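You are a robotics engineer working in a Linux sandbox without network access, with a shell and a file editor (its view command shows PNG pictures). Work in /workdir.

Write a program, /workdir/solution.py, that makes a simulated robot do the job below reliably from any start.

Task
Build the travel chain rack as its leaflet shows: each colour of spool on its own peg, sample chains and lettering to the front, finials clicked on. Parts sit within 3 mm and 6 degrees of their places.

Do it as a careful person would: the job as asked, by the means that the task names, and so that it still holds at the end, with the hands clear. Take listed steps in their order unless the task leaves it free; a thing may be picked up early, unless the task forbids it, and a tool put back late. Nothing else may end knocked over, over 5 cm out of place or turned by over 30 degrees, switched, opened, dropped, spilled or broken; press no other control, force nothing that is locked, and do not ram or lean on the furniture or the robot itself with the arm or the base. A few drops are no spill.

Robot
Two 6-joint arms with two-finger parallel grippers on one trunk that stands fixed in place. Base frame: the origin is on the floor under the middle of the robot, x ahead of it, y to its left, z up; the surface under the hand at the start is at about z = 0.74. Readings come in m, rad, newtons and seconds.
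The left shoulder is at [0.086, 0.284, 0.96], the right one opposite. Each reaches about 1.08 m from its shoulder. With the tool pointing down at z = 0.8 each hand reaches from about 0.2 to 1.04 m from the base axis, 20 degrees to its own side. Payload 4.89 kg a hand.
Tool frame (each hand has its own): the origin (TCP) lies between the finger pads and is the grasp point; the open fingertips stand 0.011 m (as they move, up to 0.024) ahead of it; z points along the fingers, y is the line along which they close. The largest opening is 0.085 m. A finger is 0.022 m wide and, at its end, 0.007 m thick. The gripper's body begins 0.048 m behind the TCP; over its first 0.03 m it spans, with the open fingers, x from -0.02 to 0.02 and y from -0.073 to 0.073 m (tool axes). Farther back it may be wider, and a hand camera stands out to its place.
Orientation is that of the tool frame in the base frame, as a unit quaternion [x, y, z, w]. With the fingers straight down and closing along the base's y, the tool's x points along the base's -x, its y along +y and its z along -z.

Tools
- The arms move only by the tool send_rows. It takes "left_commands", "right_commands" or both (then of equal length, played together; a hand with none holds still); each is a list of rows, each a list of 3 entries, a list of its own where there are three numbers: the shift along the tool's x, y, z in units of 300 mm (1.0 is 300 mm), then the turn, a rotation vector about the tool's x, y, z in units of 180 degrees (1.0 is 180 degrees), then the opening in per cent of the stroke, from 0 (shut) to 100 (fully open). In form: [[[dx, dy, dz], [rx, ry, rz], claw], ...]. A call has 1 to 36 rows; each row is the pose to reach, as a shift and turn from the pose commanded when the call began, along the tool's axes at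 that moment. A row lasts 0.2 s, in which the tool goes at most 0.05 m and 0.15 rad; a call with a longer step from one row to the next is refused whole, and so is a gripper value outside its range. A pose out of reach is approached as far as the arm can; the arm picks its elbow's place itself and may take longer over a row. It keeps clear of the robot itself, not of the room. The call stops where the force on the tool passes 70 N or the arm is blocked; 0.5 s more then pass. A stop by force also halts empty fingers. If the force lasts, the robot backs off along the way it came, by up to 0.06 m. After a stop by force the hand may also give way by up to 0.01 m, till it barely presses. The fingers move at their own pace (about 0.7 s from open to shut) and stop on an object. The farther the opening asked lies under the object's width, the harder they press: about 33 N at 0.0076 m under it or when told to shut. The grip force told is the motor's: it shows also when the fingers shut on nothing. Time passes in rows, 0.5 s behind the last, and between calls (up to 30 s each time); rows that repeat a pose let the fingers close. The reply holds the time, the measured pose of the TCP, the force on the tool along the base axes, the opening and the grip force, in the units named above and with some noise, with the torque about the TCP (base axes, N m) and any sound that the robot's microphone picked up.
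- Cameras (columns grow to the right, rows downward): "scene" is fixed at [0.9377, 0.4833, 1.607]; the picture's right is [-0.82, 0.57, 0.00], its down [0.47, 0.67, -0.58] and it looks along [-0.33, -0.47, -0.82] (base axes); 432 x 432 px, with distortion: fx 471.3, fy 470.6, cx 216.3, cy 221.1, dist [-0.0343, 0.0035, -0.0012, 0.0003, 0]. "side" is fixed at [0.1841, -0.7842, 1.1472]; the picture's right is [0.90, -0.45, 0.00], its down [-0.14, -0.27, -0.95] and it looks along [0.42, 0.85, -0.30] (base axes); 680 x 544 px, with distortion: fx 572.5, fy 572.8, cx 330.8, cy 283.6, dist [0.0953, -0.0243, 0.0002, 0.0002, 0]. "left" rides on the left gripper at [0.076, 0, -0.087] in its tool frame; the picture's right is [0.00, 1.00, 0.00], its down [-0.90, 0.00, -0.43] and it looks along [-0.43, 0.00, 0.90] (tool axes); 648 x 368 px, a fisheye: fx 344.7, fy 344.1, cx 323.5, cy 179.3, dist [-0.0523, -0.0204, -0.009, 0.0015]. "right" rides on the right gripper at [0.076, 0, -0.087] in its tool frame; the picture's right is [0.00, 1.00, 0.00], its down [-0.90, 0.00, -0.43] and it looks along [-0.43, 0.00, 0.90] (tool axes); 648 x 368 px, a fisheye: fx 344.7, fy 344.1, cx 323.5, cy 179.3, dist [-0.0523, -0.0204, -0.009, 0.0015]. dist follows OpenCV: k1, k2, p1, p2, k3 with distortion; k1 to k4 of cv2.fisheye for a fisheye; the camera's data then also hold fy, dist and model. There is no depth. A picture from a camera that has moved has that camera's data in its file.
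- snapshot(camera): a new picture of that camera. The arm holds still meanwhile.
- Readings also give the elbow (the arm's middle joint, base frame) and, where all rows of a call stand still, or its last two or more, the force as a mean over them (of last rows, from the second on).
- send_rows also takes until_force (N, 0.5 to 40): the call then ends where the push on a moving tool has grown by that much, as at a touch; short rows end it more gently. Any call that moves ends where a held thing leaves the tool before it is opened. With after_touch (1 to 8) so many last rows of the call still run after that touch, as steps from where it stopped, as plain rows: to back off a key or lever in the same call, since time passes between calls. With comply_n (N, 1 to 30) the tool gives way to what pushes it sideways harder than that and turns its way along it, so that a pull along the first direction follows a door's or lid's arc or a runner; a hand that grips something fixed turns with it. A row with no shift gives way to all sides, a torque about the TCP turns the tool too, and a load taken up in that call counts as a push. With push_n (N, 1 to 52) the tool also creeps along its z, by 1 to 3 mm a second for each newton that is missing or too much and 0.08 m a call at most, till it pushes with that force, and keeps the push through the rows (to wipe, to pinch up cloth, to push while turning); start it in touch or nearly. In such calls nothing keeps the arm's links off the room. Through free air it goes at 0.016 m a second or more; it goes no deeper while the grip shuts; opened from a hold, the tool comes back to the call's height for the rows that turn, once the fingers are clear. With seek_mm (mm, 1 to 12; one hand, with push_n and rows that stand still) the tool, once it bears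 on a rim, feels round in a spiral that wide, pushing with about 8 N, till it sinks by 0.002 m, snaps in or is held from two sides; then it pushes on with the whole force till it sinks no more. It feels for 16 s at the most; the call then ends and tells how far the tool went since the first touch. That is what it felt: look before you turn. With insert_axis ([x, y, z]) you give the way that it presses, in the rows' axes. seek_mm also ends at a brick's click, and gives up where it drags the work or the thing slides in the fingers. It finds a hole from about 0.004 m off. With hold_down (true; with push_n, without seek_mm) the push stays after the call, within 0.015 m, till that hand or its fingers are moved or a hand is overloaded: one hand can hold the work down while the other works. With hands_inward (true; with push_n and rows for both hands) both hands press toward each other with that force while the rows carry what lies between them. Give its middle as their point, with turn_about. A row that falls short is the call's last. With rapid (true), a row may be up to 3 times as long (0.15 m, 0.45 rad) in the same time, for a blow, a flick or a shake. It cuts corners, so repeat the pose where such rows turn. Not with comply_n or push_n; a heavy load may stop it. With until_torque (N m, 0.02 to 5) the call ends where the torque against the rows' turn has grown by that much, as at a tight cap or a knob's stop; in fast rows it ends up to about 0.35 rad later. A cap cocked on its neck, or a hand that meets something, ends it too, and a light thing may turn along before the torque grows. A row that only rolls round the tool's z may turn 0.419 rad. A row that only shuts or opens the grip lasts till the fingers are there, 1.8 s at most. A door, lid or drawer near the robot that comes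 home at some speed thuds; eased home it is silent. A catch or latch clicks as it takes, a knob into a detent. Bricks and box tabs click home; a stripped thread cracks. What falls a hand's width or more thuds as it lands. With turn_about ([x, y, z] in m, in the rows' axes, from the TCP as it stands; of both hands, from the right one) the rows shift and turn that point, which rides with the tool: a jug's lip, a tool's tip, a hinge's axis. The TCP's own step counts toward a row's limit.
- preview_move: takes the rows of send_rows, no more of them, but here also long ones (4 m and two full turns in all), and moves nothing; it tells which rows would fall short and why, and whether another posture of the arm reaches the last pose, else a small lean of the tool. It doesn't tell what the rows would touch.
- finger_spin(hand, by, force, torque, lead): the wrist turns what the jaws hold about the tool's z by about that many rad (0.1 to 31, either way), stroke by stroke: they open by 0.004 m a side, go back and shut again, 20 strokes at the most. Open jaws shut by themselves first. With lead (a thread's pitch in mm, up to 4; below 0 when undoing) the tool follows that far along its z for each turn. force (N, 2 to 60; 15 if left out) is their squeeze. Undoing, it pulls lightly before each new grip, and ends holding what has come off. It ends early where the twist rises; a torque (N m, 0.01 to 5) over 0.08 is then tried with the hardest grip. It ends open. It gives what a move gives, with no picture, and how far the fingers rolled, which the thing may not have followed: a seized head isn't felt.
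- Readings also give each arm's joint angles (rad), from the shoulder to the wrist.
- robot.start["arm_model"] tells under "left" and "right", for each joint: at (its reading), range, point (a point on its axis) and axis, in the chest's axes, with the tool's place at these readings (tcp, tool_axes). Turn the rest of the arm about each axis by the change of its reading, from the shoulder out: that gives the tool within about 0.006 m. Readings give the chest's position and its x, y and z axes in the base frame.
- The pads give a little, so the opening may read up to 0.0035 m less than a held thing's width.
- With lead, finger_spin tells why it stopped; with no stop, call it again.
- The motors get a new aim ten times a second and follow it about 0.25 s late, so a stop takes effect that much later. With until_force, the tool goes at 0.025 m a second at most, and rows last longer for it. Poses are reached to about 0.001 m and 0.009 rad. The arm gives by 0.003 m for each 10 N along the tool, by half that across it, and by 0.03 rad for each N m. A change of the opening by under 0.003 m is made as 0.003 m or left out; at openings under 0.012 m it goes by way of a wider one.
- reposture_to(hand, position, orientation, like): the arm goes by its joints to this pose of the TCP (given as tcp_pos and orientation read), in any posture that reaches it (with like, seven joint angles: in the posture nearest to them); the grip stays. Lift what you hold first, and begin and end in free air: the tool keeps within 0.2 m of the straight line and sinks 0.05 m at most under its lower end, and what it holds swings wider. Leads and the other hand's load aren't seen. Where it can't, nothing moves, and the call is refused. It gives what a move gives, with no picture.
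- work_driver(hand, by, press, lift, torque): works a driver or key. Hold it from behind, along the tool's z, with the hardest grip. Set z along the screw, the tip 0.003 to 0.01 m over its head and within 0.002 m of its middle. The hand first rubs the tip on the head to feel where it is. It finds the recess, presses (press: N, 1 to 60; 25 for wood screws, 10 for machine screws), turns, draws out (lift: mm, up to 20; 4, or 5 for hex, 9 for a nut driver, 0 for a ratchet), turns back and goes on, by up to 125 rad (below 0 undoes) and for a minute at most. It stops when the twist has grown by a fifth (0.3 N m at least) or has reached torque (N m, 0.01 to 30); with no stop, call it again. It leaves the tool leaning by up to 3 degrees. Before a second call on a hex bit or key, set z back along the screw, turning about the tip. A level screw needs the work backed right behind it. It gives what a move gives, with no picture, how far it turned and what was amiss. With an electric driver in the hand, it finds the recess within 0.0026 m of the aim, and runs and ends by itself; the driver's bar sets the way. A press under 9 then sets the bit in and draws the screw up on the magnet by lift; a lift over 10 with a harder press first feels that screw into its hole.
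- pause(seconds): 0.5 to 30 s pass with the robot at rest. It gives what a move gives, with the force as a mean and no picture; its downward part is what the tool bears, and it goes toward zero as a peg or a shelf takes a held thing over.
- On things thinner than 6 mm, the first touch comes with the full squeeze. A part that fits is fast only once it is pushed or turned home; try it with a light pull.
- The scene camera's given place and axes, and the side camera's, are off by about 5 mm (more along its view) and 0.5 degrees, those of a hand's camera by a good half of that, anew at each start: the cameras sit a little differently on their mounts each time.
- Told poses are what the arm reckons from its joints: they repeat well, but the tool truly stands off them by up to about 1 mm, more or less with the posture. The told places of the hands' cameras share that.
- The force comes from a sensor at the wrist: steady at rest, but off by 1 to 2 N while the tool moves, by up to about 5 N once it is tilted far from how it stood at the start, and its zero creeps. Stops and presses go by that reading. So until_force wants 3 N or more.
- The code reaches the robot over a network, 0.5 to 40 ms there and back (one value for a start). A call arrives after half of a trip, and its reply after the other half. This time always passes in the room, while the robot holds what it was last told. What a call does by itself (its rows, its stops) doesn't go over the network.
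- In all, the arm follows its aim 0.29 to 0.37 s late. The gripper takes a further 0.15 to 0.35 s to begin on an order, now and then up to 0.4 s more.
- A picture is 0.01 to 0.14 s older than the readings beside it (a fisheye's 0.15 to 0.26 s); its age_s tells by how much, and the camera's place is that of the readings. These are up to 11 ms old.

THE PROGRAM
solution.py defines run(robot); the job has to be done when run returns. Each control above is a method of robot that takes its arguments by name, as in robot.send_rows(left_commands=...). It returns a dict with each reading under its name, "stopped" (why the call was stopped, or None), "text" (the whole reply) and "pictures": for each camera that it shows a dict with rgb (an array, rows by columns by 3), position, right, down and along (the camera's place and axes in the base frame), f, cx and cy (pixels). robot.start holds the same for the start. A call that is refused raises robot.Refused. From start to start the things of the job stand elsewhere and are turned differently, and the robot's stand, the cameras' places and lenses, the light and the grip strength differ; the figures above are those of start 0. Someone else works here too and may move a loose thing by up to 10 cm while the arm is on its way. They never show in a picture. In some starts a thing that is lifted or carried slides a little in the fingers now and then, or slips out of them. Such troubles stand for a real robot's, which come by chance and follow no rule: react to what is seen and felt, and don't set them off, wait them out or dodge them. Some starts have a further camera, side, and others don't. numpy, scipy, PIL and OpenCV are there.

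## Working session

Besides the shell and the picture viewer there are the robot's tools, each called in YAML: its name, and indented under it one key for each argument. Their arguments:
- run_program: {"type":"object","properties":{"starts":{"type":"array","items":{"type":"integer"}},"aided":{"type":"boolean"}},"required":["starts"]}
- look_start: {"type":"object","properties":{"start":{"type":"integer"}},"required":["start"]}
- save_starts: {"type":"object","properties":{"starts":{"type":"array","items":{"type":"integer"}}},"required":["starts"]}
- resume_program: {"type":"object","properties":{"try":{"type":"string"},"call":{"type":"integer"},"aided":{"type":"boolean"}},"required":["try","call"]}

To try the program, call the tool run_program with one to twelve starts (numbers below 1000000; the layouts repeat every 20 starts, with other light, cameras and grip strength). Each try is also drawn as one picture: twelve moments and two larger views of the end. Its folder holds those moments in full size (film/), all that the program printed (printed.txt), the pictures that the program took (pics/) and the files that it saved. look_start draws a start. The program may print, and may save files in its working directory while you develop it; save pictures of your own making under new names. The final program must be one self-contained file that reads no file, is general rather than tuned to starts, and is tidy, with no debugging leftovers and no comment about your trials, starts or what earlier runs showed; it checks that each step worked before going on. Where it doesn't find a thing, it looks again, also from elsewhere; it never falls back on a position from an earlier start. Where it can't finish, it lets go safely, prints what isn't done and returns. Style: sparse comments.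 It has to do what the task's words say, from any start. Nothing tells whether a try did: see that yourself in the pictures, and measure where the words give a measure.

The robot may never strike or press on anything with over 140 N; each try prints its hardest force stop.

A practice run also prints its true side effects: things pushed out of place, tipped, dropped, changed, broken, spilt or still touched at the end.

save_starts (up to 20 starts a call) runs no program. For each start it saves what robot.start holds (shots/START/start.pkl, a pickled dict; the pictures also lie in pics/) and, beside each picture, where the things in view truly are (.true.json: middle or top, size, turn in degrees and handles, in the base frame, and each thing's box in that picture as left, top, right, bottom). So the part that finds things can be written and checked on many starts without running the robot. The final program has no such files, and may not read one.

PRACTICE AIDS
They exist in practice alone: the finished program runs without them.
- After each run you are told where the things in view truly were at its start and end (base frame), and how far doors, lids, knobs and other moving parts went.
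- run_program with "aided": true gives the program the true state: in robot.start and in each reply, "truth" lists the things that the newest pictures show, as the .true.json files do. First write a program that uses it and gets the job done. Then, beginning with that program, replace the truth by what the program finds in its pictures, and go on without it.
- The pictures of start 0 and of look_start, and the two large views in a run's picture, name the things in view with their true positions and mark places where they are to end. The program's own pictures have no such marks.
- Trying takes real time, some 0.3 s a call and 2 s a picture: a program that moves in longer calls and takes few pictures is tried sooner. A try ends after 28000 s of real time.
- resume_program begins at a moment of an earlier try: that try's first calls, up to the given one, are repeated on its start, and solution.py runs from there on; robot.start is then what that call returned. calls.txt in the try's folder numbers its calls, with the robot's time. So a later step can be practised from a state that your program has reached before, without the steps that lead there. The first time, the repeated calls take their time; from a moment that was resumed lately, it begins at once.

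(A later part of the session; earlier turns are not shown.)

View /workdir/v/a.png

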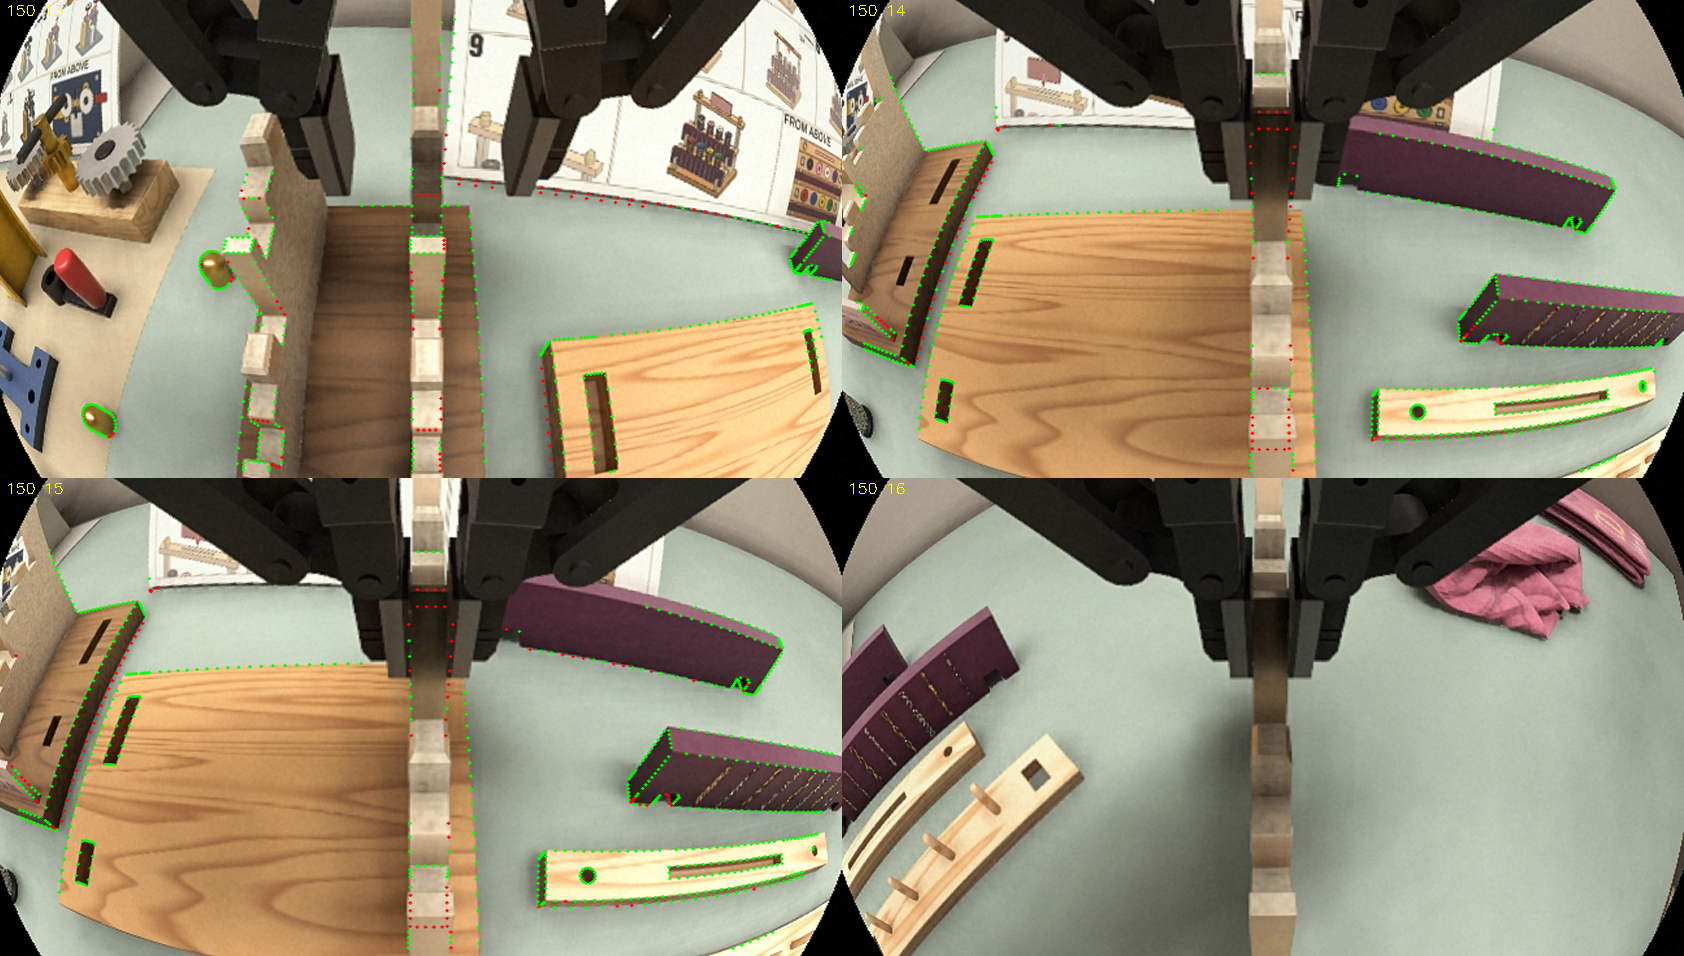

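```bash
cd /workdir; cat dev/env.py; cat src/y_debug.py; cat src/c_see.py | sed -n 1,246p
```

```text
import glob,sys,pickle,json,time,os
sys.path.insert(0,'/workdir/dev')
from mont import mont
for f in sorted(glob.glob('/workdir/src/[a-y]*.py')):
    exec(compile(open(f).read(),f,'exec'))
np.set_printoptions(precision=2,suppress=True,linewidth=170)
class FakeArm:
    def __init__(s,side): s.mount=MOUNT.copy(); s.side=side; s.level=0.
def draw(view,parts,sc=2,others=()):
    im=cv2.resize(view.rgb[...,::-1],None,fx=sc,fy=sc,interpolation=cv2.INTER_CUBIC)
    for part in parts:
        t=Trace(view,part,3,without(others,part))
        if not t.count: continue
        m,w=t.misses(1.5)
        for p,mm,ww in zip(t.pixels,m,w):
            q=(p+.5)*sc-.5
            cv2.circle(im,(int(q[0]*16),int(q[1]*16)),16 if sc>1 else 8,(0,255,0) if abs(mm)<.8 and ww>.5 else (0,0,255),-1,cv2.LINE_AA,4)
    return cv2.rotate(im,cv2.ROTATE_180)
KIND={'travel':'base','stepped':'cheek','peg':'shelf','velvet':'bar','grooved':'rail'}
def truth_parts(things):
    out=[]
    for t in things:
        w=t['name'].split()[0];k=KIND.get(w,'spool')
        p=Part(k,shift(t['centre'][0]*1e3,t['centre'][1]*1e3,t['foot_top_z'][0]*1e3)@turn('z',t['yaw']))
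        if k=='spool': p.colour=w
        out.append(p)
    return out
def load(path):
    log=pickle.load(open(path,'rb'));arms={s:FakeArm(s) for s in('left','right')};V=[]
    for l in log:
        a=arms[l['side']];a.width=l['width'];a.pose=l['pose'];v=View(l['pic'],a);v.log=l;v.rgb=np.ascontiguousarray(l['pic']['rgb']);V.append(v)
    return V,arms
def truth_of(s): return truth_parts(json.load(open(f'/workdir/shots/{s%20}/pics/000_scene.true.json'))['things'])
SURV={int(f.split('start')[1].split('/')[0]):f for f in sorted(glob.glob('/workdir/runs/00[678]_*/log.pkl'))}
def cached(s):
    V,arms=load(SURV[s]);A,K=pickle.load(open(f'/workdir/v/k{s}.pkl','rb'))
    for k,a in arms.items(): a.mount,a.level,a.cast=A[k]
    return V,arms,[Part(*k) for k in K]
def crop(v,p,r=30,sc=2):
    q=v.project(p);im=cv2.getRectSubPix(v.rgb[...,::-1].copy(),(2*r,2*r),(float(q[0]),float(q[1])))
    return cv2.resize(cv2.rotate(im,cv2.ROTATE_180),None,fx=sc,fy=sc,interpolation=cv2.INTER_CUBIC)
def run_views(d):
    out=[]
    for l in pickle.load(open(glob.glob(f'/workdir/runs/{d}/log.pkl')[-1],'rb')):
        a=FakeArm(l['side']);a.mount,a.level,a.cast=l['cal'];a.width=l['width'];a.pose=l['pose']
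        pic=dict(l['pic']);pic['rgb']=cv2.imdecode(pic['rgb'],1);v=View(pic,a);v.rgb=pic['rgb'];v.log=l
        v.parts=[]
        for k,p,c,s in l.get('parts',[]): q=Part(k,p,None,c);q.seat=None if s is None else tuple(s);v.parts.append(q)
        out.append(v)
    return out
def surveyed(d):
    V=run_views(d);n=13 if int(d[:3])>10 else 11;P=[v.parts for v in V if v.parts][0];f=f'/workdir/v/cal{d}.pkl'
    cal=pickle.load(open(f,'rb')) if os.path.exists(f) else {}
    for side in ('left','right'):
        a=FakeArm(side);S=[v for v in V[:n] if v.arm.side==side]
        for v in S: v.arm=a
        if side not in cal: calibrate_roughly(a,S);calibrate(a,S,P);cal[side]=a.mount,a.cast
        a.mount,a.cast=cal[side]
    pickle.dump(cal,open(f,'wb'));return V[:n],P
def mk_view(l):
    a=FakeArm(l['side']);a.mount,a.level,a.cast=l['cal'];a.width=l['width'];a.pose=l['pose']
    pic=dict(l['pic']);pic['rgb']=cv2.imdecode(pic['rgb'],1);v=View(pic,a);v.rgb=pic['rgb'];v.log=l;v.parts=mk_parts(l.get('parts',[]));return v
def mk_parts(L):
    out=[]
    for k,p,c,s in L: q=Part(k,p,None,c);q.seat=None if s is None else tuple(s);out.append(q)
    return out
def case(f):
    c=pickle.load(open(f,'rb'));cl=Clutter.__new__(Clutter);cl.bounds,fl=pickle.load(open(f"/workdir/v/clut_{c['run']}.pkl",'rb'));cl.field=np.float32(fl)
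    p=Part(c['kind'],c['pose'],None,c['colour']);p.origin=c.get('origin',shift(z=-22)@p.pose)
    return p,[mk_view(l) for l in c['views']],mk_parts(c['others']),cl,c['true']
DBG = []
DEG = np.array([1, 1, 1, 57.3, 57.3, 57.3])
LOG = dict(text=[], views=[], calls=0, clock=0)
def fmt(a):
    if isinstance(a, np.ndarray): return '[' + ' '.join(f'{x:.1f}' if abs(x) >= 1 else f'{x:.2f}' for x in a.ravel()) + ']'
    if isinstance(a, (float, np.floating)): return f'{a:.2f}'
    return str(a)
def log(*a):
    LOG['text'].append(f"{LOG['clock']:.0f}s v{len(LOG['views'])-1} " + ' '.join(map(fmt, a)))
def log_move(arm, batch, options):
    r = arm.reply; LOG['calls'] += 1; LOG['clock'] = r.get('clock', 0)
    extra = {k: str(v).replace('the force on the tool changed by as much as was asked; the commanded pose now lies on the row\'s line, as far along as the tool got', 'touch')[:150] for k, v in r.items() if not k.startswith(('left', 'right', 'chest', 'stopped in')) and k not in ('text', 'pictures', 'clock', 'truth', 'taken') and v}
    log('   move', LOG['calls'], arm.side[0], len(batch), arm.pose[:3, 3], 'err', (arm.pose - batch[-1])[:3, 3], 'F', arm.force, 'w', arm.width, options or '', extra or '')
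def log_view(arm, reply):
    LOG['calls'] += 1
    pic = dict(reply['pictures'][arm.side]); pic['rgb'] = cv2.imencode('.png', np.asarray(pic['rgb']))[1]
    truth = reply.get('truth')
    LOG['views'].append(dict(tag='', pic=pic, pose=arm.pose, width=arm.width, side=arm.side, cal=(arm.mount, 0, arm.cast), truth=truth, call=LOG['calls']))
def log_parts(parts):
    if LOG['views']: LOG['views'][-1]['parts'] = [(p.kind, p.pose, p.colour, p.seat) for p in parts if p.kind in SOLIDS]
def log_stock(parts):
    log('stock', ' '.join(f'{p.kind[:3]} {p.merit:.2f}' for p in parts if p.merit)); log_parts(parts)
def describe(holds):
    out = [f'cost {plan_cost(holds):.2f}']
    for h in holds:
        t = h.pose @ h.grasp.tool
        if h is not holds[-1]: out.append(h.arm.side + ' ' + fmt(apply(h.grasp.tool, (0, 0, tip_reach(h.grasp.width) - 11))))
        out.append(f"(c{h.cost:.1f} lean {180-tilt(t):.0f} open {h.opening:.0f} drop {h.drop} roll {np.degrees(h.arm.stance(t)[6]):.0f} str {h.arm.stretch(t):.0f})")
    return ' '.join(out)
def test_survey(robot):
    job = Job(robot); job.survey(); log_parts(job.parts)
def test_drops(robot):
    seed = int(np.asarray(robot.start['pictures']['left']['rgb']).sum()) % 100003
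    rng = np.random.default_rng(seed)
    odds = dict(cheek=0.2, shelf=0.25, spool=0.25, bar=0.35, rail=0.5, finial=0.5, sign=0.7)
    odds.update(ODDS)
    take, travel, pending, done = Job.take, Job.travel, [], set()
    def take2(self, part, hold):
        take(self, part, hold)
        if part not in done and rng.random() < odds[part.kind]: pending.append(1)
        done.add(part)
    def travel2(self, goal):
        if pending and self.load:
            pending.clear(); arm = self.arm
            stops = [arm.pose] + self.planner().route(goal, self.body())
            poses = [p for a, b in zip(stops, stops[1:]) for p in arm.between(a, b)]
            k = min(int(rng.integers(0, 6)), max(len(poses) - 4, 0)); poses = poses[:k + 3]
            rows = [[(s[:3] / 300).tolist(), (s[3:] / np.pi).tolist(), 0 if i < k else (self.held_width + 6) / .853] for i, s in enumerate(untwist(inv(arm.commanded) @ p) for p in poses)]
            start = arm.pose
            arm.read(robot.send_rows(**{f'{arm.side}_commands': rows})); arm.commanded = arm.pose if arm.reply['stopped'] else poses[-1]
            log_move(arm, poses, {}); log('== DROP', self.load.name, k, (arm.pose - start)[:3, 3])
            arm.grip(0)
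            part, self.load = self.load, None
            if arm.width > 2: arm.grip(80); arm.grip(0)
            back = (start - arm.pose)[:3, 3]
            part.pose, part.lost = shift(*unit(back) * min(70, norm(back))) @ arm.pose @ self.in_hand, True
            raise Trouble(f'DROP {part.name}')
        travel(self, goal)
    close_on = Job.close_on
    def close2(self, part, hold):
        pose = part.pose
        if part not in done and rng.random() < odds.get('slide', 0.15) * (3 if part.kind == 'cheek' else 1):
            tip = apply(hold.grasp.tool, (0, 0, tip_reach(hold.grasp.width)))[2]
            top = dict(cheek=98 if tip > 45 else 53, shelf=10, finial=16).get(part.kind, part.solid.high[2])
            sag = rng.uniform(0.4, 1) * np.clip(top - tip - 6, 0, 26)
            part.pose = shift(z=sag) @ pose; log('== SLIDE', part.name, sag); done.add(part)
        close_on(self, part, hold)
    Job.take, Job.travel, Job.close_on = take2, travel2, close2
    _run(robot)
ODDS = {}
TEST = None
_run = run
def run(robot):
    import pickle, time
    t0 = time.time()
    try:
        (TEST or _run)(robot)
    finally:
        log('real', time.time() - t0, 'cpu', time.process_time())
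        open('log.txt', 'w').write('\n'.join(LOG['text']) + '\n')
        pickle.dump(LOG['views'], open('log.pkl', 'wb'))
def test_usage(robot):
    import resource, time
    global find
    t0, plain = time.time(), find
    def noisy(sample, *a, **k):
        print(sample.kind, round(time.time() - t0), round(time.process_time()), resource.getrusage(resource.RUSAGE_SELF).ru_maxrss // 1024, end='; ', flush=True)
        return plain(sample, *a, **k)
    find = noisy
    print('limits', resource.getrlimit(resource.RLIMIT_AS), resource.getrlimit(resource.RLIMIT_CPU), flush=True)
    test_survey(robot)
    print('end', round(time.time() - t0), resource.getrusage(resource.RUSAGE_SELF).ru_maxrss // 1024)
# ---------------------------------------------------------------- pictures and model fitting

class View:
    """A picture from a hand's camera; it follows that hand's calibration."""
    SHADES = np.float32([[1, 0, 1 / 3], [-1, -1, 1 / 3], [0, 1, 1 / 3]])
    BURNT = 248

    def __init__(self, picture, arm):
        self.soft = cv2.GaussianBlur(np.array(picture['rgb'], np.float32), (0, 0), 0.6)
        self.focal = np.array([picture['f'], picture['fy']])
        self.centre = np.array([picture['cx'], picture['cy']])
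        self.bend = np.array(picture['dist'], float)
        self.arm, self.width, self.masks = arm, arm.width, {}
        axes = Rotation.from_matrix(np.array([picture[k] for k in ('right', 'down', 'along')]).T).as_matrix()
        self.tool = frame(axes @ MOUNT[:3, :3].T, arm.pose[:3, 3])

    @property
    def pose(self):
        return self.tool @ self.arm.mount

    @property
    def eye(self):
        return self.pose[:3, 3]

    @property
    def shades(self):
        """Log red and log blue against green, and log brightness."""
        return np.log(self.soft + 8) @ self.SHADES

    @cached_property
    def hue(self):
        """The shades against those of the table."""
        hue = self.shades - self.arm.cast
        table = hue[(norm(hue[..., :2]) < 0.04) & (np.abs(hue[..., 2]) < 0.7), 2]
        return hue - np.float32([0, 0, np.percentile(table, 60) if len(table) > 3000 else 0])

    @cached_property
    def clear(self):
        """Where the picture shows neither its rim nor the fingers."""
        rows, columns = self.soft.shape[:2]
        inside = self.holds(np.dstack(np.meshgrid(np.arange(columns), np.arange(rows))), 6)
        return inside * self.beside([Part('fingers', self.tool, fingers(self.width))])

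    def beside(self, parts):
        """Where the picture shows none of the parts."""
        mask = np.ones(self.soft.shape[:2], np.float32)
        for part in parts:
            for box in part.solid.hulls:
                pixels = self.project(apply(part.pose, grid(*[np.linspace(*span, 4) for span in box])))
                cv2.fillConvexPoly(mask, cv2.convexHull(pixels.astype(np.int32)), 0)
        return cv2.erode(mask, np.ones((5, 5)))

    def project(self, points):
        q, k = apply(inv(self.pose), points), self.bend
        off = norm(q[..., :2]) + 1e-9
        angle = np.arctan2(off, q[..., 2])
        s = np.minimum(angle, 1.1) ** 2
        radius = angle * (1 + s * (k[0] + s * (k[1] + s * (k[2] + s * k[3]))))
        return self.centre + self.focal * q[..., :2] * (radius / off)[..., None]

    def holds(self, pixels, rim=4):
        inside = ((pixels > rim) & (pixels < np.array(self.soft.shape[1::-1]) - 1 - rim)).all(-1)
        return inside & (norm((pixels - self.centre) / self.focal) < 0.92)

    def shows(self, points, others=()):
        seen, eye = self.holds(self.project(points)), self.eye
        for other in [*others, Part('fingers', self.tool, fingers(self.width))]:
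            if seen.any():
                back = inv(other.pose)
                seen[seen] = ~other.solid.hides(apply(back, points[seen]), apply(back, eye), 0.8)
        return seen

    def sample(self, pixels, image):
        flat = pixels.reshape(len(pixels), -1, 2).astype(np.float32)
        values = cv2.remap(image, flat[..., 0], flat[..., 1], cv2.INTER_CUBIC, borderMode=cv2.BORDER_REPLICATE)
        return values.reshape(pixels.shape[:-1] + image.shape[2:])

    def read(self, image, points, others):
        """The image's values at those of the points that show."""
        points = points[self.shows(points, others)]
        return self.sample(self.project(points), image) if len(points) else image[0, :0]

    def hues(self, points, others):
        return self.read(self.hue, points, others)


class Trace:
    """A part's outline in one view, with the picture's edge strength across it."""
    STEP = 0.5

    def __init__(self, view, part, reach, others=(), rough=False):
        self.view, pose = view, part.pose
        rows = part.solid.outline(apply(inv(pose), view.eye))
        points, ways = apply(pose, rows[:, 0]), rows[:, 1:] @ pose[:3, :3].T
        pixels = view.project(points)
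        slope = (view.project(points[:, None] + 0.01 * np.eye(3)) - pixels[:, None]) / 0.01
        tangent = np.einsum('nk,nkp->np', ways[:, 0], slope)
        normal = unit(tangent)[:, ::-1] * (1, -1)
        pull = np.einsum('nkp,np->nk', slope, normal)
        keep = view.holds(pixels) if part.kind == 'pads' else view.shows(points, others)
        keep &= norm(tangent) > 0.25 * norm(pull)
        for face, other in () if rough else ((2, 3), (3, 2)):
            # the two borders of a face seen nearly edge-on blur into one
            wide = np.abs((ways[:, face] * pull).sum(1))
            keep &= (wide > 3) | ((ways[:, other] * (view.eye - points)).sum(1) > 0)
        self.points, self.pull, self.count = points[keep], pull[keep], keep.sum()
        self.pixels, self.normal, self.rows = pixels[keep], normal[keep], rows[keep]  #D
        if not self.count:
            return
        across = np.arange(-reach - 1, reach + 1.1, self.STEP)
        lines = pixels[keep, None] + across[:, None] * normal[keep, None]
        beside = unit(tangent[keep])[:, None, None] * np.array([-1.5, 0, 1.5])[:, None]
        colour = view.sample(lines[:, :, None] + beside, view.soft).mean(2)
        change = colour[:, 2:] - colour[:, :-2]
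        grey = change.mean(-1, keepdims=True)
        level = ndimage.uniform_filter1d(colour[:, 1:-1].mean(-1), 41, axis=1, mode='nearest')
        self.strength = norm(grey + 2 * (change - grey)) / np.sqrt(level + 20)
        self.across = across[1:-1]

    def jacobian(self, pose):
        """Pixels across the outline for each small twist of what carries it, in that frame."""
        pull = self.pull @ pose[:3, :3]
        return np.hstack([pull, np.cross(apply(inv(pose), self.points), pull)])

    def misses(self, spread):
        """How far off the likeliest edge lies at each point, and how clear it is."""
        s = self.strength
        peak = (s[:, 1:-1] >= s[:, :-2]) & (s[:, 1:-1] > s[:, 2:])
        merit = peak * s[:, 1:-1] / (1 + (self.across[1:-1] / spread) ** 2)
        n, k = np.arange(self.count), merit.argmax(1) + 1
        a, b, c = s[n, k - 1], s[n, k], s[n, k + 1]
        miss = self.across[k] + self.STEP * np.clip((c - a) / (2 * (2 * b - a - c) + 1e-9), -1, 1)
        return miss, peak.any(1) * b ** 4 / (b ** 4 + 0.7 ** 4)


def without(parts, *left_out):
    return [part for part in parts if part not in left_out]


def traces(parts, views, reach, others=(), rough=False):
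    found = [Trace(view, part, reach, without(parts, part) + list(others), rough) for view in views for part in parts]
    return [t for t in found if t.count]


def agreement(found, least=12):
    """The share of the outline that lies on clear edges."""
    hits = [clear * (np.abs(miss) < 1.1) for miss, clear in (t.misses(1.5) for t in found)]
    return sum(h.sum() for h in hits) / max(sum(map(len, hits)), least)


def sweep(found, carrier, slack):
    """The twist within the slack that puts most of the outline on edges."""
    jacobian = np.concatenate([t.jacobian(carrier) for t in found])
    merit = np.concatenate([t.strength / (t.strength + 2) for t in found])
    keep = slice(None, None, len(merit) // 500 + 1)
    jacobian, merit = jacobian[keep], merit[keep]
    wide = slack * np.percentile(np.abs(jacobian), 80, axis=0)
    counts = (wide / 1.2).astype(int)
    while np.prod(2.0 * counts + 1) > 12000:
        counts[counts.argmax()] -= 1
    steps = grid(*[np.linspace(-s, s, 2 * n + 1) * (n > 0) for s, n in zip(slack, counts)])
    index = np.rint((steps @ jacobian.T - found[0].across[0]) / Trace.STEP).astype(int)
    total = merit[np.arange(len(merit)), np.clip(index, 0, merit.shape[1] - 1)].mean(1)
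    return steps[np.argmax(total * (1 - 0.03 * ((steps / slack) ** 2).sum(1)))]


def fit(parts, views, carrier, slack, others=()):
    """The move that puts the parts, as one, onto their edges in the views, and the agreement there.

    The slack is how far they may be off, along (mm) and about (degrees) the carrier's axes."""
    slack = np.r_[slack[:3], np.radians(slack[3:])] + 1e-6
    others = without(others, *parts)
    step = np.zeros(6)

    def traced(reach, rough=False):
        here = carrier @ twist(step)
        return here, traces([part.at(here @ inv(carrier) @ part.pose) for part in parts], views, reach, others, rough)

    here, found = traced(3)
    if found:
        views = [view for view in views if any(t.view is view for t in found)]
        reach = max(np.percentile(norm(t.jacobian(here) * slack), 90) for t in found)
        if reach > 2:
            step = sweep(traced(min(int(1.3 * reach) + 2, 45), rough=True)[1], here, slack)
    for spread in (3, 2, 1.5):
        here, found = traced(4)
        if not found:
            return np.eye(4), 0.0
        jacobian = np.concatenate([t.jacobian(here) for t in found])
        miss, clear = np.concatenate([t.misses(spread) for t in found], axis=1)
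        more = np.zeros(6)
        for _ in range(4):
            weight = clear / (1 + ((miss - jacobian @ more) * 2.5 / spread) ** 2)
            stiff = jacobian.T @ (jacobian * weight[:, None]) + np.diag(4 / slack ** 2)
            more = np.linalg.solve(stiff, jacobian.T @ (weight * miss) - 4 * step / slack ** 2)
        step = untwist(twist(step) @ twist(more))
    here, found = traced(3)
    return here @ inv(carrier), agreement(found)


def pads_of(view):
    return Part('pads', view.tool, Pads(view.width))


def calibrate_roughly(arm, views):
    """Finds the camera's colour cast from the table, and its place on the hand from the finger pads."""
    shades = np.concatenate([view.shades[view.soft.max(-1) < view.BURNT][::15] for view in views])
    shades = shades[shades[:, 2] > 4.4]
    count, reds, blues = np.histogram2d(*shades[:, :2].T, 80, [(-0.4, 0.4)] * 2)
    red, blue = np.unravel_index(ndimage.gaussian_filter(count, 1).argmax(), count.shape)
    arm.cast = np.median(shades[norm(shades[:, :2] - (reds[red], blues[blue]) - 0.005) < 0.04], 0)
    for slack in ((9, 9, 14, 0, 0, 0), (2, 2, 4, 0, 0, 1.5)):
        steps = []
        for view in views:
            move, _ = fit([pads_of(view)], [view], frame(view.pose[:3, :3], view.tool[:3, 3]), slack)
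            steps.append(untwist(inv(view.tool) @ inv(move) @ view.tool))
        arm.mount = twist(np.median(steps, 0)) @ arm.mount


def calibrate(arm, views, parts):
    """Refines the camera's place on the hand from the pads and from parts seen in many views."""
    parts = [part.at(part.pose) for part in parts]
    loose = np.r_[[3.0] * 3, [0.003] * 3, np.tile([5, 5, 0.01, 1e-5, 1e-5, 0.05], len(parts))]
    for reach, spread in ((6, 4), (4, 2.5), (3, 1.5), (3, 1.5)):
        stiff, push = np.diag(loose ** -2), np.zeros(len(loose))
        push[:6] = -untwist(inv(MOUNT) @ arm.mount) / loose[:6] ** 2
        found = [(None, Trace(view, pads_of(view), reach)) for view in views]
        for k, part in enumerate(parts):
            if part.kind not in ('easel', 'leaflet'):
                found += [(k, t) for t in traces([part], views, reach, without(parts, part))]
        for k, t in found:
            miss, clear = t.misses(spread)
            weight = clear / (1 + (miss * 2.5 / spread) ** 2) * (100 if k is None else 1)
            jacobian = np.zeros((t.count, len(loose)))
            jacobian[:, :6] = -t.jacobian(t.view.pose)
            if k is not None:
                jacobian[:, 6 + 6 * k:12 + 6 * k] = t.jacobian(shift(*parts[k].middle))
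            stiff += jacobian.T @ (jacobian * weight[:, None])
            push += jacobian.T @ (weight * miss)
        step = np.linalg.solve(stiff, push)
        arm.mount = arm.mount @ twist(step[:6])
        for k, part in enumerate(parts):
            carrier = shift(*part.middle)
            part.pose = carrier @ twist(step[6 + 6 * k:12 + 6 * k] * (1, 1, 0, 0, 0, 1)) @ inv(carrier) @ part.pose
```

```bash
cd /workdir; cat src/b_parts.py | sed -n 1,110p; cat src/f_plan.py; cat src/e_arm.py
```

```text
# ---------------------------------------------------------------- the kit and the hand
# In a part's frame x runs along the rack, y to its back and z up from the part's foot.

PEGS = (-60, -20, 20, 60)
SOLIDS = {
    'base': Solid([(-110, 110, -80, 80, 0, 7)] + plate(110, 80, 7, 21, 84.2, 95.8, [(-62.7, -37.3), (11.3, 60.7)])),
    'cheek': Solid([(-5, 5, y0, y1, 13, top) for y0, y1, top in (
        (-76, -69.2, 53), (-69.2, -53.2, 39), (-53.2, -10.2, 53), (-10.2, -4, 98), (-4, 12.4, 84), (12.4, 56, 98),
        (56, 76, 183))], [(0, 66, 3, 183, 205.6, 1)],
        blunt=[(-5, 5, *span) for span in ((-62, -38, 0, 13), (12, 60, 0, 13), (-39, -23, 53, 66), (27, 43, 98, 111))]),
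    'shelf': Solid(plate(110, 17, 0, 10, 84.1, 95.9, [(-8.8, 8.8)]), [(x, 0, 3, 10, 36.3, 1) for x in PEGS]),
    'bar': Solid([(-110, 110, -7, 7, 14, 52), (-83.5, 83.5, -7, 7, 0, 14),
                  (-110, -96.5, -7, 7, 0, 14), (96.5, 110, -7, 7, 0, 14)]),
    'rail': Solid([(-110, 110, -12, 12, 0, 5), (-110, -45.6, -12, 12, 5, 14), (45.6, 110, -12, 12, 5, 14),
                   (-45.6, 45.6, -12, -3.1, 5, 14), (-45.6, 45.6, 3.1, 12, 5, 14)],
                  bores=[(x, 0, 3.7, z) for x in (-90, 90) for z in (0, 14)]),
    'spool': Solid(rods=[(0, 0, 13.5, 0, 4.5, 0), (0, 0, 12.2, 4.5, 38.5, 0), (0, 0, 13.5, 38.5, 43, 0)],
                   bores=[(0, 0, 3.5, 0), (0, 0, 3.5, 43)]),
    'finial': Solid(rods=[(0, 0, 8, 0, 22, 1)], bores=[(0, 0, 3.4, 0)]),
    'sign': Solid([(-45, 45, -2.5, 2.5, 0, 50)]),
    'stand': Solid([(-55, 55, -115, 80, 0, 19)]),
    'easel': Solid([(-210, 210, 0, 150, 0, 4)]),
    'leaflet': Solid([(-210, 210, 0, 3, 0, 297)]),
}
RIDERS = {
    'stand': [('cheek', shift(-30, 0, 6)), ('cheek', shift(30, 0, 6)), ('sign', shift(0, -103.1, 10))],
    'easel': [('leaflet', shift(z=5) @ turn('x', -30))],
}
MOUNT = shift(76.3, 0, -86.8) @ turn('y', -25.5) @ turn('z', 90)


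class Part:
    def __init__(self, kind, pose=None, solid=None, colour=None):
        self.kind, self.pose, self.solid, self.colour = kind, pose, solid or SOLIDS[kind], colour
        self.seat = self.carrier = self.merit = None
        self.origin, self.lost = pose, False
        self.front_known = kind not in ('base', 'bar', 'sign')

    @property
    def name(self):
        return f'{self.colour} {self.kind}' if self.colour else self.kind

    @property
    def middle(self):
        return apply(self.pose, self.solid.middle)

    @property
    def bounds(self):
        corners = apply(self.pose, self.solid.corners)
        return np.array([corners.min(0), corners.max(0)])

    def at(self, pose):
        return Part(self.kind, pose, self.solid, self.colour)

    def distance(self, points):
        return self.solid.distance(apply(inv(self.pose), points))


def tip_reach(width):
    """How far the fingertips stand ahead of the TCP at this opening."""
    return np.sqrt(57.5 ** 2 - (width / 2 - 5.7) ** 2) - 33.15


class Pads:
    """The silhouette of the finger pads, in the tool's frame."""
    HALF, CORNER = 11.0, 5.2

    def __init__(self, width):
        self.width = width

    def outline(self, eye):
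        tip, half, r = tip_reach(self.width), self.HALF, self.CORNER
        x, y, z = np.eye(3)
        rows = []
        for s in (-1, 1):
            face = s * (self.width / 2 + 0.2)
            corner = np.array([half - r, face, tip - r])
            out = unit(np.cross(eye - corner, y))
            rows += [(np.linspace((-half, face, tip - 32), (-half, face, tip - r), 14), z, -x, 9 * x, 9 * x),
                     (np.linspace((r - half, face, tip), (half - r, face, tip), 10), x, z, -9 * z, -9 * z),
                     (corner + r * out + s * np.linspace(1, 6, 10)[:, None] * y, y, out, -9 * out, -9 * out)]
        return np.concatenate([np.stack(np.broadcast_arrays(*row), 1) for row in rows])


@lru_cache(64)
def fingers(width):
    tip, half = tip_reach(width), width / 2
    boxes = [(-15, 15, -42, 42, -104, -48)]
    for s in (-1, 1):
        boxes += [(-11, 11, s * half, s * (half + 7), tip - 38, tip),
                  (-7, 7, s * half, s * (half + 13), tip - 38, tip - 6),
                  (-14, 14, s * half, s * (half + 16), tip - 44, tip - 37)]
        for a, b in ((0, 0.2), (0.2, 0.45), (0.45, 0.7), (0.7, 1)):
            outer = (half + 32) * (1 - b) + 74 * b
            inner = min(half, half * (1 - b) + 7 * b)
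            deep = 15 if a == 0 else 20
            boxes.append((-deep, deep, s * inner, s * outer, tip - 42 - 50 * b - 12 * (b == 1), tip - 42 - 50 * a))
    return Solid(boxes)


@lru_cache(64)
def hand_points(width):
    """Points all over the fingers, the gripper's body and its camera."""
    boxes = [(-57, -30, -18, 18, -122, -83), (58, 100, -15, 15, -118, -82), (30, 80, -9, 9, -150, -100)]
    points = Solid([*fingers(width).boxes.reshape(-1, 6), *boxes], [(0, 0, 39, -200, -102, 0)]).skin
    cells = np.where(points[:, 2:] > -45, points / 2.5, points / 7).round()
    order = np.argsort(-norm(points[:, :2]) - points[:, 2])
    return points[order][np.unique(cells[order], axis=0, return_index=True)[1]]


# ---------------------------------------------------------------- planning

# kind: width, the part's axis that the fingers close along, places for the pads 11 mm behind their tips
SITES = {
    'cheek': (10, 0, grid([0], (-45, -35, -25, -15, -5, 10, 25, 40), (42, 65, 75, 88))),
    'shelf': (34, 1, grid(range(-60, 61, 20), [0], (12.8, 15.3, 17))),
    'rail': (24, 1, grid(range(-60, 61, 20), [0], (13.3, 15.8, 17.5))),
    'bar': (14, 1, grid((-40, 0, 40), [0], (42, 48, 51, 54))),
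    'spool': (27, 1, grid([0], [0], (28, 35, 41))),
    'finial': (16, 1, grid([0], [0], (14, 16.3, 17.8))),
    'sign': (5, 1, grid((-25, -15, 0, 15, 25), [0], (38, 45))),
}
LEANS = (0, -10, 10, -20, 20, -30, 30, -45, 45)
EASE = 6.0
# from how high a part may be left to slide onto its seat
DROPS = {'bar': 15, 'finial': 3}
# a finial is held by the ball at its head, which has to lie well within the pads
BALL = (0, 0, 13.6)
Grasp = namedtuple('Grasp', 'cost tool width')
# a hand at a part's pose: how wide it opens there, and from how high it lets go
Hold = namedtuple('Hold', 'cost arm grasp pose opening drop')


def twins(kind):
    """Turns that leave a part as it was."""
    angles = range(0, 360, 15) if kind in ROUND else (0, 180) if kind in ('shelf', 'rail') else (0,)
    return [turn('z', angle) for angle in angles]


def backed(tool, distance):
    """The tool drawn upward, in the plane of its pads."""
    return shift(*distance * unit(UP - tool[2, 1] * tool[:3, 1])) @ tool


def rated(kind, tool, width, cost):
    """The grasp in a list, if both pads bear on the part and nothing else of the hand touches it."""
    solid, tip = SOLIDS[kind], tip_reach(width)
    pad = grid(np.linspace(-10, 10, 11), [width / 2 - 1.5], tip - np.arange(0.5, 24))
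    touch = (solid.distance(apply(tool, [pad, pad * (1, -1, 1)])) < 0).all(0).mean() * (2 if kind in ROUND else 1)
    if touch < 0.12 or solid.distance(apply(tool, hand_points(width + 12))).min() < 5:
        return []
    if kind == 'finial' and max(np.abs(apply(inv(tool), BALL) - (0, 0, tip - 19)) - (11, 9, 19)) > -3.5:
        return []
    lever = apply(inv(tool), solid.core.mean(0))[0]
    return [Grasp(cost + 0.8 * max(0, 1 - touch) + 30 * max(0, 0.25 - touch) + (lever / 55) ** 2, tool, width)]


@lru_cache(None)
def grasps(kind):
    """Poses of the tool in the frame of an upright part, the soundest first."""
    width, axis, sites = SITES[kind]
    found = []
    for site, flip, lean in itertools.product(sites, (0,) if kind in ROUND else (0, 180), LEANS):
        tool = tool_down(site, flip + 90 * (axis == 0), lean) @ shift(z=11 - tip_reach(width))
        cost = abs(lean) / 20
        if kind in ROUND and abs(lean) == 45:
            # the fingertips keep within the part's girth, so that it can also be taken lying
            tool = shift(np.sign(lean) * (width / 2 - 16.3)) @ tool
        if kind in ('shelf', 'rail'):
            # with one end under the camera, a slide along the part shows
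            cost += 0.3 * max(0, 1 - site @ tool[:3, 0] / 30)
        found += rated(kind, tool, width, cost)
    return sorted(found, key=lambda grasp: grasp.cost)


@lru_cache(None)
def odd_grasps(kind):
    """Grasps from all sides, for a part that has fallen over."""
    found = []
    sides = Rotation.create_group('O').as_matrix().round()
    if kind in ROUND:
        sides = sides[np.unique(sides[:, 2], axis=0, return_index=True)[1]]
    for axes, x in itertools.product(sides, np.arange(-12, 13) * (3.5 if kind in ROUND else 12.5)):
        skin = SOLIDS[kind].skin @ axes
        strip = skin[np.abs(skin[:, 0] - x) < 11.9]
        if len(strip) and np.ptp(strip[:, 1]) < 60:
            low, high = strip.min(0), strip.max(0)
            width = round(high[1] - low[1])
            for lean in (0, -20, 20, -45, 45):
                depth = min(high[2] - 0.8 - 11 * abs(np.sin(np.radians(lean))), low[2] + 20)
                tip = frame(axes) @ shift(x, (low[1] + high[1]) / 2, depth) @ turn('y', lean)
                found += rated(kind, tip @ shift(z=-tip_reach(width)), width, abs(lean) / 20)
    return sorted(found, key=lambda grasp: grasp.cost)


def clearance(points, parts, enough):
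    least, low, high = enough, points.min(0), points.max(0)
    for part in parts:
        a, b = part.bounds + ((-max(least, 0),), (max(least, 0),))
        if (a < high).all() and (b > low).all():
            near = points[((points > a) & (points < b)).all(1)]
            if len(near):
                least = min(least, part.distance(near).min())
    return least


def room(arm, tool, points, parts, enough):
    """How far the arm, and the points that ride on its tool, stay from the parts."""
    return min(clearance(apply(tool, points), parts, enough),
               clearance(arm.spine(tool), parts, enough + arm.GIRTH) - arm.GIRTH)


def strain(arm, tool):
    """The cost of a posture."""
    if tool[2, 2] > -0.55:
        return np.inf
    roll, stretch = abs(np.degrees(arm.stance(tool)[6])), arm.stretch(shift(z=45) @ tool)
    if max(stretch, arm.stretch(tool)) > arm.REACH or stretch < 260 or roll > 168:
        return np.inf
    return max(0, stretch - 760) / 80 + 0.3 * (roll / 168) ** 2


class Planner:
    """Finds holds and routes among the parts and the clutter; the first arm is preferred."""

    def __init__(self, arms, parts, clutter, failed, tries):
        self.arms, self.parts, self.clutter, self.failed = arms, parts, clutter, failed
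        # places are known to about a millimetre: as a step's tries mount, the fingers may seem to brush things
        self.gap = np.interp(tries, (2, 5), (0.3, -1.5))

    def crowding(self, arm, tool, opening):
        """The cost of how near the hand comes to things, at the pose and on its way up."""
        points = hand_points(opening)
        if apply(tool, points)[:, 2].min() < TABLE + 0.3 or arm.spine(tool)[:, 2].min() < TABLE + arm.GIRTH + 8:
            return np.inf
        least = 10.0
        for lift in (0, 20, 45):
            least = room(arm, backed(tool, lift), points, self.parts, least)
            if least < self.gap:
                return np.inf
        repeats = sum(max(np.divide(apart(tool, other), (20, 35))) < 1 for other in self.failed)
        return repeats + 1.5 * (1 - least / 10) ** 3 + 4 * (1 - room(arm, tool, points, [self.clutter], 25) / 25) ** 2

    def hold(self, arm, grasp, poses, limit, eases=(22, 14, 8), drops=(0,)):
        """The cheapest hold under the limit at one of the part's poses, if there is one."""
        best = None
        options = [(strain(arm, pose @ grasp.tool), pose) for pose in poses]
        for cost, pose in sorted(options, key=lambda option: option[0]):
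            for (k, ease), drop in itertools.product(enumerate(eases), drops):
                total = cost + 0.1 * k + 0.06 * drop
                if total < limit:
                    total += self.crowding(arm, shift(z=drop) @ pose @ grasp.tool, grasp.width + ease)
                    if total < limit:
                        best, limit = Hold(total, arm, grasp, pose, grasp.width + ease, drop), total
        return best

    def placing(self, arm, grasp, part, goals, limit, drop=0):
        return self.hold(arm, grasp, goals, limit, (EASE,), range(0, max(drop, DROPS.get(part.kind, 0)) + 1, 3))

    def transfer(self, part, goals, choice=grasps, limit=9.0, drop=0):
        """The holds that take the part to one of the goals in one go."""
        best, starts = None, [part.pose]
        if part.kind == 'spool':
            starts.append(part.pose @ shift(z=43) @ turn('x', 180))
        if part.kind in ROUND:
            starts = [start @ twin for start in starts for twin in twins(part.kind)]
        for grasp, (k, arm) in itertools.product(choice(part.kind), enumerate(self.arms)):
            spare = limit - grasp.cost - 0.25 * k
            if spare > 0 and sum(min(strain(arm, p @ grasp.tool) for p in poses) for poses in (starts, goals)) < spare:
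                taking = self.hold(arm, grasp, starts, spare)
                placing = taking and self.placing(arm, grasp, part, goals, spare - taking.cost, drop)
                if placing:
                    best, limit = [taking, placing], limit - spare + taking.cost + placing.cost - 0.03
        return best

    def rescue(self, part, goals):
        """The holds that take the part out of a tight place and lay it down, any way up, at one of the goals."""
        lying = rests(part.kind)
        if part.kind in ROUND:
            lying = [rest @ spin for rest in lying[:2] for spin in twins(part.kind)[::6]]
        return self.transfer(part, [goal @ rest for goal in goals for rest in lying], odd_grasps, 16.0, 9)

    @staticmethod
    def blocked(part, move, things):
        """Whether the part would run into one of the things on that move."""
        skin = apply(part.pose, part.solid.skin)
        swept = np.concatenate([skin + share * move for share in np.linspace(0, 1, int(norm(move) / 6) + 2)])
        return any(clearance(swept, [thing], 4) < clearance(skin, [thing], 5) - 2 for thing in things)

    def drawing(self, part):
        """The holds with which the shut fingers press on a part and draw it to where there is more room."""
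        def cost(move):
            far = norm((part.middle + move)[:2] - (520, 0))
            return norm(move) / 10 + max(far - 250, 0) / 5 - clearance(skin + move, things, 35)

        skin, core = apply(part.pose, part.solid.skin), apply(part.pose, part.solid.core)
        things = [*self.parts, self.clutter]
        for move in sorted(np.concatenate([ring(12) * length for length in (25, 50, 90)]), key=cost):
            if cost(move) > cost(0 * move) or self.blocked(part, move, things):
                continue
            for lead, lean, arm, yaw in itertools.product((0, 40, 90), (0, -25, 25), self.arms, range(0, 360, 30)):
                spot = core[norm(core - core.mean(0) - lead * unit(move)).argmin()]
                top = skin[norm((skin - spot)[:, :2]) < 12, 2].max()
                grasp = Grasp(0, inv(part.pose) @ tool_down((*spot[:2], top), yaw, lean) @ shift(z=-tip_reach(0)), 0)
                holds = (self.hold(arm, grasp, [shift(*move * k / 3) @ part.pose], 5, (0,)) for k in range(4))
                holds = list(itertools.takewhile(bool, holds))
                if len(holds) == 4:
                    return holds[::3]
        return None

    def handover(self, part, goals):
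        """The holds that take the part to one of the goals by way of both hands."""
        pairs = []
        for giver, taker in (self.arms, self.arms[::-1]) if part.kind not in ROUND else ():
            takings = [self.hold(giver, grasp, [part.pose], 9) for grasp in odd_grasps(part.kind)]
            placings = [self.placing(taker, grasp, part, goals, 9) for grasp in grasps(part.kind) if any(takings)]
            pairs += itertools.product(filter(None, takings), filter(None, placings))
        for taking, placing in sorted(pairs, key=plan_cost):
            meeting = self.meeting(taking, placing)
            if meeting is not None:
                return [taking, placing._replace(pose=meeting, opening=placing.grasp.width + 22), placing]
        return None

    @staticmethod
    def meeting(taking, placing):
        """A pose of the part in the air at which both hands can hold it, each from its own side."""
        a, b = taking.grasp.tool, placing.grasp.tool
        if not -0.35 < a[:3, 2] @ b[:3, 2] < 0.45:
            return None
        giver = cKDTree(apply(a, hand_points(taking.grasp.width + 14)))
        if min(giver.query(apply(b @ shift(z=z), hand_points(placing.grasp.width + 22)), distance_upper_bound=20)[0].min()
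               for z in (0, -30)) < 10:
            return None
        up, left = -unit(a[:3, 2] + b[:3, 2]), unit(b[:3, 2] - a[:3, 2]) * taking.arm.outward
        between = frame(np.array([np.cross(left, up), left, up]).T, (a + b)[:3, 3] / 2)
        for yaw in (0, -25, 25):
            pose = shift(480, 0, 1120) @ turn('z', yaw) @ inv(between)
            if strain(taking.arm, pose @ a) + strain(placing.arm, pose @ b) < np.inf:
                return pose
        return None

    def pressing(self, finial):
        """The hold with which the shut fingers press on a finial's dome."""
        poses, holds = [finial.pose @ twin for twin in twins('finial')], []
        for (k, arm), lean in itertools.product(enumerate(self.arms), LEANS[:7]):
            grasp = Grasp(k + abs(lean) / 8, tool_down((0, 0, 14), 0, lean) @ shift(z=-8 - tip_reach(0)), 0)
            holds.append(self.hold(arm, grasp, poses, 20, (0,)))
        if not any(holds):
            raise Trouble('there is no way to press the finial')
        return min(filter(None, holds), key=lambda hold: hold.cost + hold.grasp.cost)

    def clearings(self, part):
        """Upright poses on free pieces of the table that both arms reach."""
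        def cost(pose):
            free = clearance(apply(pose, part.solid.core), [*self.parts, self.clutter], 70)
            return norm(pose[:2, 3] - (520, 0)) / 25 - free

        yaws = (0,) if part.kind in ROUND else (0, 45, 90, 135)
        poses = [shift(x, y, TABLE) @ turn('z', yaw) for x, y, yaw in grid(range(400, 701, 40), range(-480, 361, 40), yaws)]
        flips = twins(part.kind if part.kind in ROUND else 'rail')
        return [pose @ flip for pose in sorted(poses, key=cost)[:3] for flip in flips]

    def lift_needed(self, tool, points, margin):
        arm = self.arms[0]
        for lift in range(0, 450, 10):
            if room(arm, arm.drawn_in(shift(z=lift) @ tool), points, [*self.parts, self.clutter], margin) >= margin:
                return lift
        raise Trouble('there is no way past the things on the table')

    def route(self, goal, points):
        """Poses that lead straight up, over whatever is in the way, and straight down to the goal."""
        arm = self.arms[0]
        stops = [arm.pose] + arm.between(arm.pose, goal, 35, 7.5)
        heights = []
        for k, stop in enumerate(stops):
            floor = max(0, TABLE + 25 - apply(stop, points)[:, 2].min())
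            margin = min(30, 14 + 8 * min(k, len(stops) - 1 - k))
            heights.append(stop[2, 3] + floor + self.lift_needed(shift(z=floor) @ stop, points, margin))
        heights = ndimage.maximum_filter1d(heights, 3)
        heights = np.minimum(np.maximum.accumulate(heights), np.maximum.accumulate(heights[::-1])[::-1])
        raised = [shift(z=height - stop[2, 3]) @ stop for height, stop in zip(heights, stops)]
        path = arm.between(stops[0], raised[0], 35) + raised[1:] + arm.between(raised[-1], goal, 35)
        return [arm.drawn_in(pose) for pose in path]


def plan_cost(holds):
    return sum(hold.cost + hold.grasp.cost / 2 for hold in holds)


# ---------------------------------------------------------------- arms

def tool_down(at, yaw=0.0, lean=0.0):
    """A tool pose whose camera looks toward yaw; lean swings the fingers that way."""
    return shift(*at) @ turn('z', yaw) @ turn('y', 180 - lean)


class Arm:
    LINKS, WRIST, SIDESTEP, LENGTH = (425.0, 392.0), 100.0, 134.0, 242.0
    REACH, GIRTH, STROKE = 803.0, 58.0, 85.3

    def __init__(self, robot, side):
        self.robot, self.side = robot, side
        self.outward = 1 if side == 'left' else -1
        self.mount, self.cast, self.sounds = MOUNT, None, []
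        self.root = 1000 * (np.array(robot.start['chest position']) + (0.06, 0.42 * self.outward, 0))
        self.read(robot.start)
        self.opening, self.commanded = self.width, self.pose

    def read(self, reply):
        def told(name):
            return np.array(reply[f'{self.side}_{name}'], float)
        self.pose = frame(Rotation.from_quat(told('orientation')).as_matrix(), 1000 * told('tcp_pos'))
        self.width = round(1000 * float(told('gripper_width')), 1)
        self.force = told('mean force' if f'{self.side}_mean force' in reply else 'wrist_force')
        self.reply = reply
        if reply.get('heard'):
            self.sounds.append(str(reply['heard']))

    def plane(self, wrist):
        """The way out along the arm and the way across it."""
        flat = (wrist - self.root)[:2]
        angle = np.arctan2(flat[1], flat[0]) + self.outward * np.arcsin(min(1, self.SIDESTEP / norm(flat)))
        return np.array([np.cos(angle), np.sin(angle), 0]), np.array([-np.sin(angle), np.cos(angle), 0])

    def stance(self, tool):
        """Wrist centre, finger direction and roll: straight lines in these stay within the joints' ranges."""
        z = tool[:3, 2]
        wrist = tool[:3, 3] - self.LENGTH * z
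        ahead = unit(np.cross(z, self.plane(wrist)[1]))
        return np.r_[wrist, z, np.arctan2(-tool[:3, 0] @ np.cross(z, ahead), -tool[:3, 0] @ ahead)]

    def tool_at(self, stance):
        z = unit(stance[3:6])
        ahead = unit(np.cross(z, self.plane(stance[:3])[1]))
        x = -np.cos(stance[6]) * ahead - np.sin(stance[6]) * np.cross(z, ahead)
        return frame(np.array([x, np.cross(z, x), z]).T, stance[:3] + self.LENGTH * z)

    def joints(self, tool):
        """The wrist centre, the joint before it, the forearm's end and the elbow."""
        stance = self.stance(tool)
        across = self.plane(stance[:3])[1]
        knuckle = stance[:3] - self.WRIST * unit(np.cross(stance[3:6], across))
        span = knuckle + self.outward * self.SIDESTEP * across - self.root
        along = (self.LINKS[0] ** 2 - self.LINKS[1] ** 2 + span @ span) / (2 * norm(span))
        rise = np.sqrt(max(self.LINKS[0] ** 2 - along ** 2, 0))
        return stance[:3], knuckle, self.root + span, self.root + along * unit(span) + rise * np.cross(unit(span), across)

    def stretch(self, tool):
        return norm(self.joints(tool)[2] - self.root)

    def drawn_in(self, tool):
        """The pose, brought toward the shoulder as far as the arm's reach asks."""
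        for _ in range(6):
            excess = self.stretch(tool) - self.REACH
            if excess > 0:
                tool = shift(*(-excess * unit((self.stance(tool)[:3] - self.root) * (1, 1, 0)))) @ tool
        return tool

    def spine(self, tool):
        """Points along the middle of the wrist and the forearm."""
        joints = self.joints(tool)
        return np.concatenate([np.linspace(a, b, 8) for a, b in zip(joints, joints[1:])])

    def between(self, a, b, step=45.0, swing=8.0):
        start, end = self.stance(a), self.stance(b)
        count = 1
        while True:
            poses = [self.tool_at(start + (end - start) * k / count) for k in range(count + 1)]
            excess = np.max([np.divide(apart(p, q), (step, swing)) for p, q in zip(poses, poses[1:])])
            if excess <= 1:
                return poses[1:]
            count = int(np.ceil(count * excess))

    def send(self, poses, **options):
        """Plays the poses as rows; tells whether all of them ran."""
        claw = float(np.clip(self.opening / self.STROKE * 100, 0, 100))
        for first in range(0, len(poses), 36):
            batch = poses[first:first + 36]
            steps = [untwist(inv(self.commanded) @ pose) for pose in batch]
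            rows = [[(s[:3] / 300).tolist(), (s[3:] / np.pi).tolist(), claw] for s in steps]
            self.read(self.robot.send_rows(**{f'{self.side}_commands': rows}, **options))
            log_move(self, batch, options)  #D
            # the commanded pose is not told: it is reckoned, and drawn toward the measured one
            if self.reply['stopped'] or max(np.divide(apart(batch[-1], self.pose), (8, 3))) > 1:
                self.commanded = self.pose
                return False
            self.commanded = batch[-1] @ twist(0.3 * untwist(inv(batch[-1]) @ self.pose))
        return True

    def go(self, *stops, step=45.0, rest=0, **options):
        stops = [self.pose, *stops]
        poses = [pose for a, b in zip(stops, stops[1:]) for pose in self.between(a, b, step)]
        return self.send(poses + stops[-1:] * rest, **options)

    def grip(self, opening):
        self.opening = opening
        self.send([self.commanded])

    def look(self):
        """A picture; the arm has to have been at rest for a moment, since pictures come late."""
        reply = self.robot.snapshot(camera=self.side)
        log_view(self, reply)  #D
        return View(reply['pictures'][self.side], self)
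```

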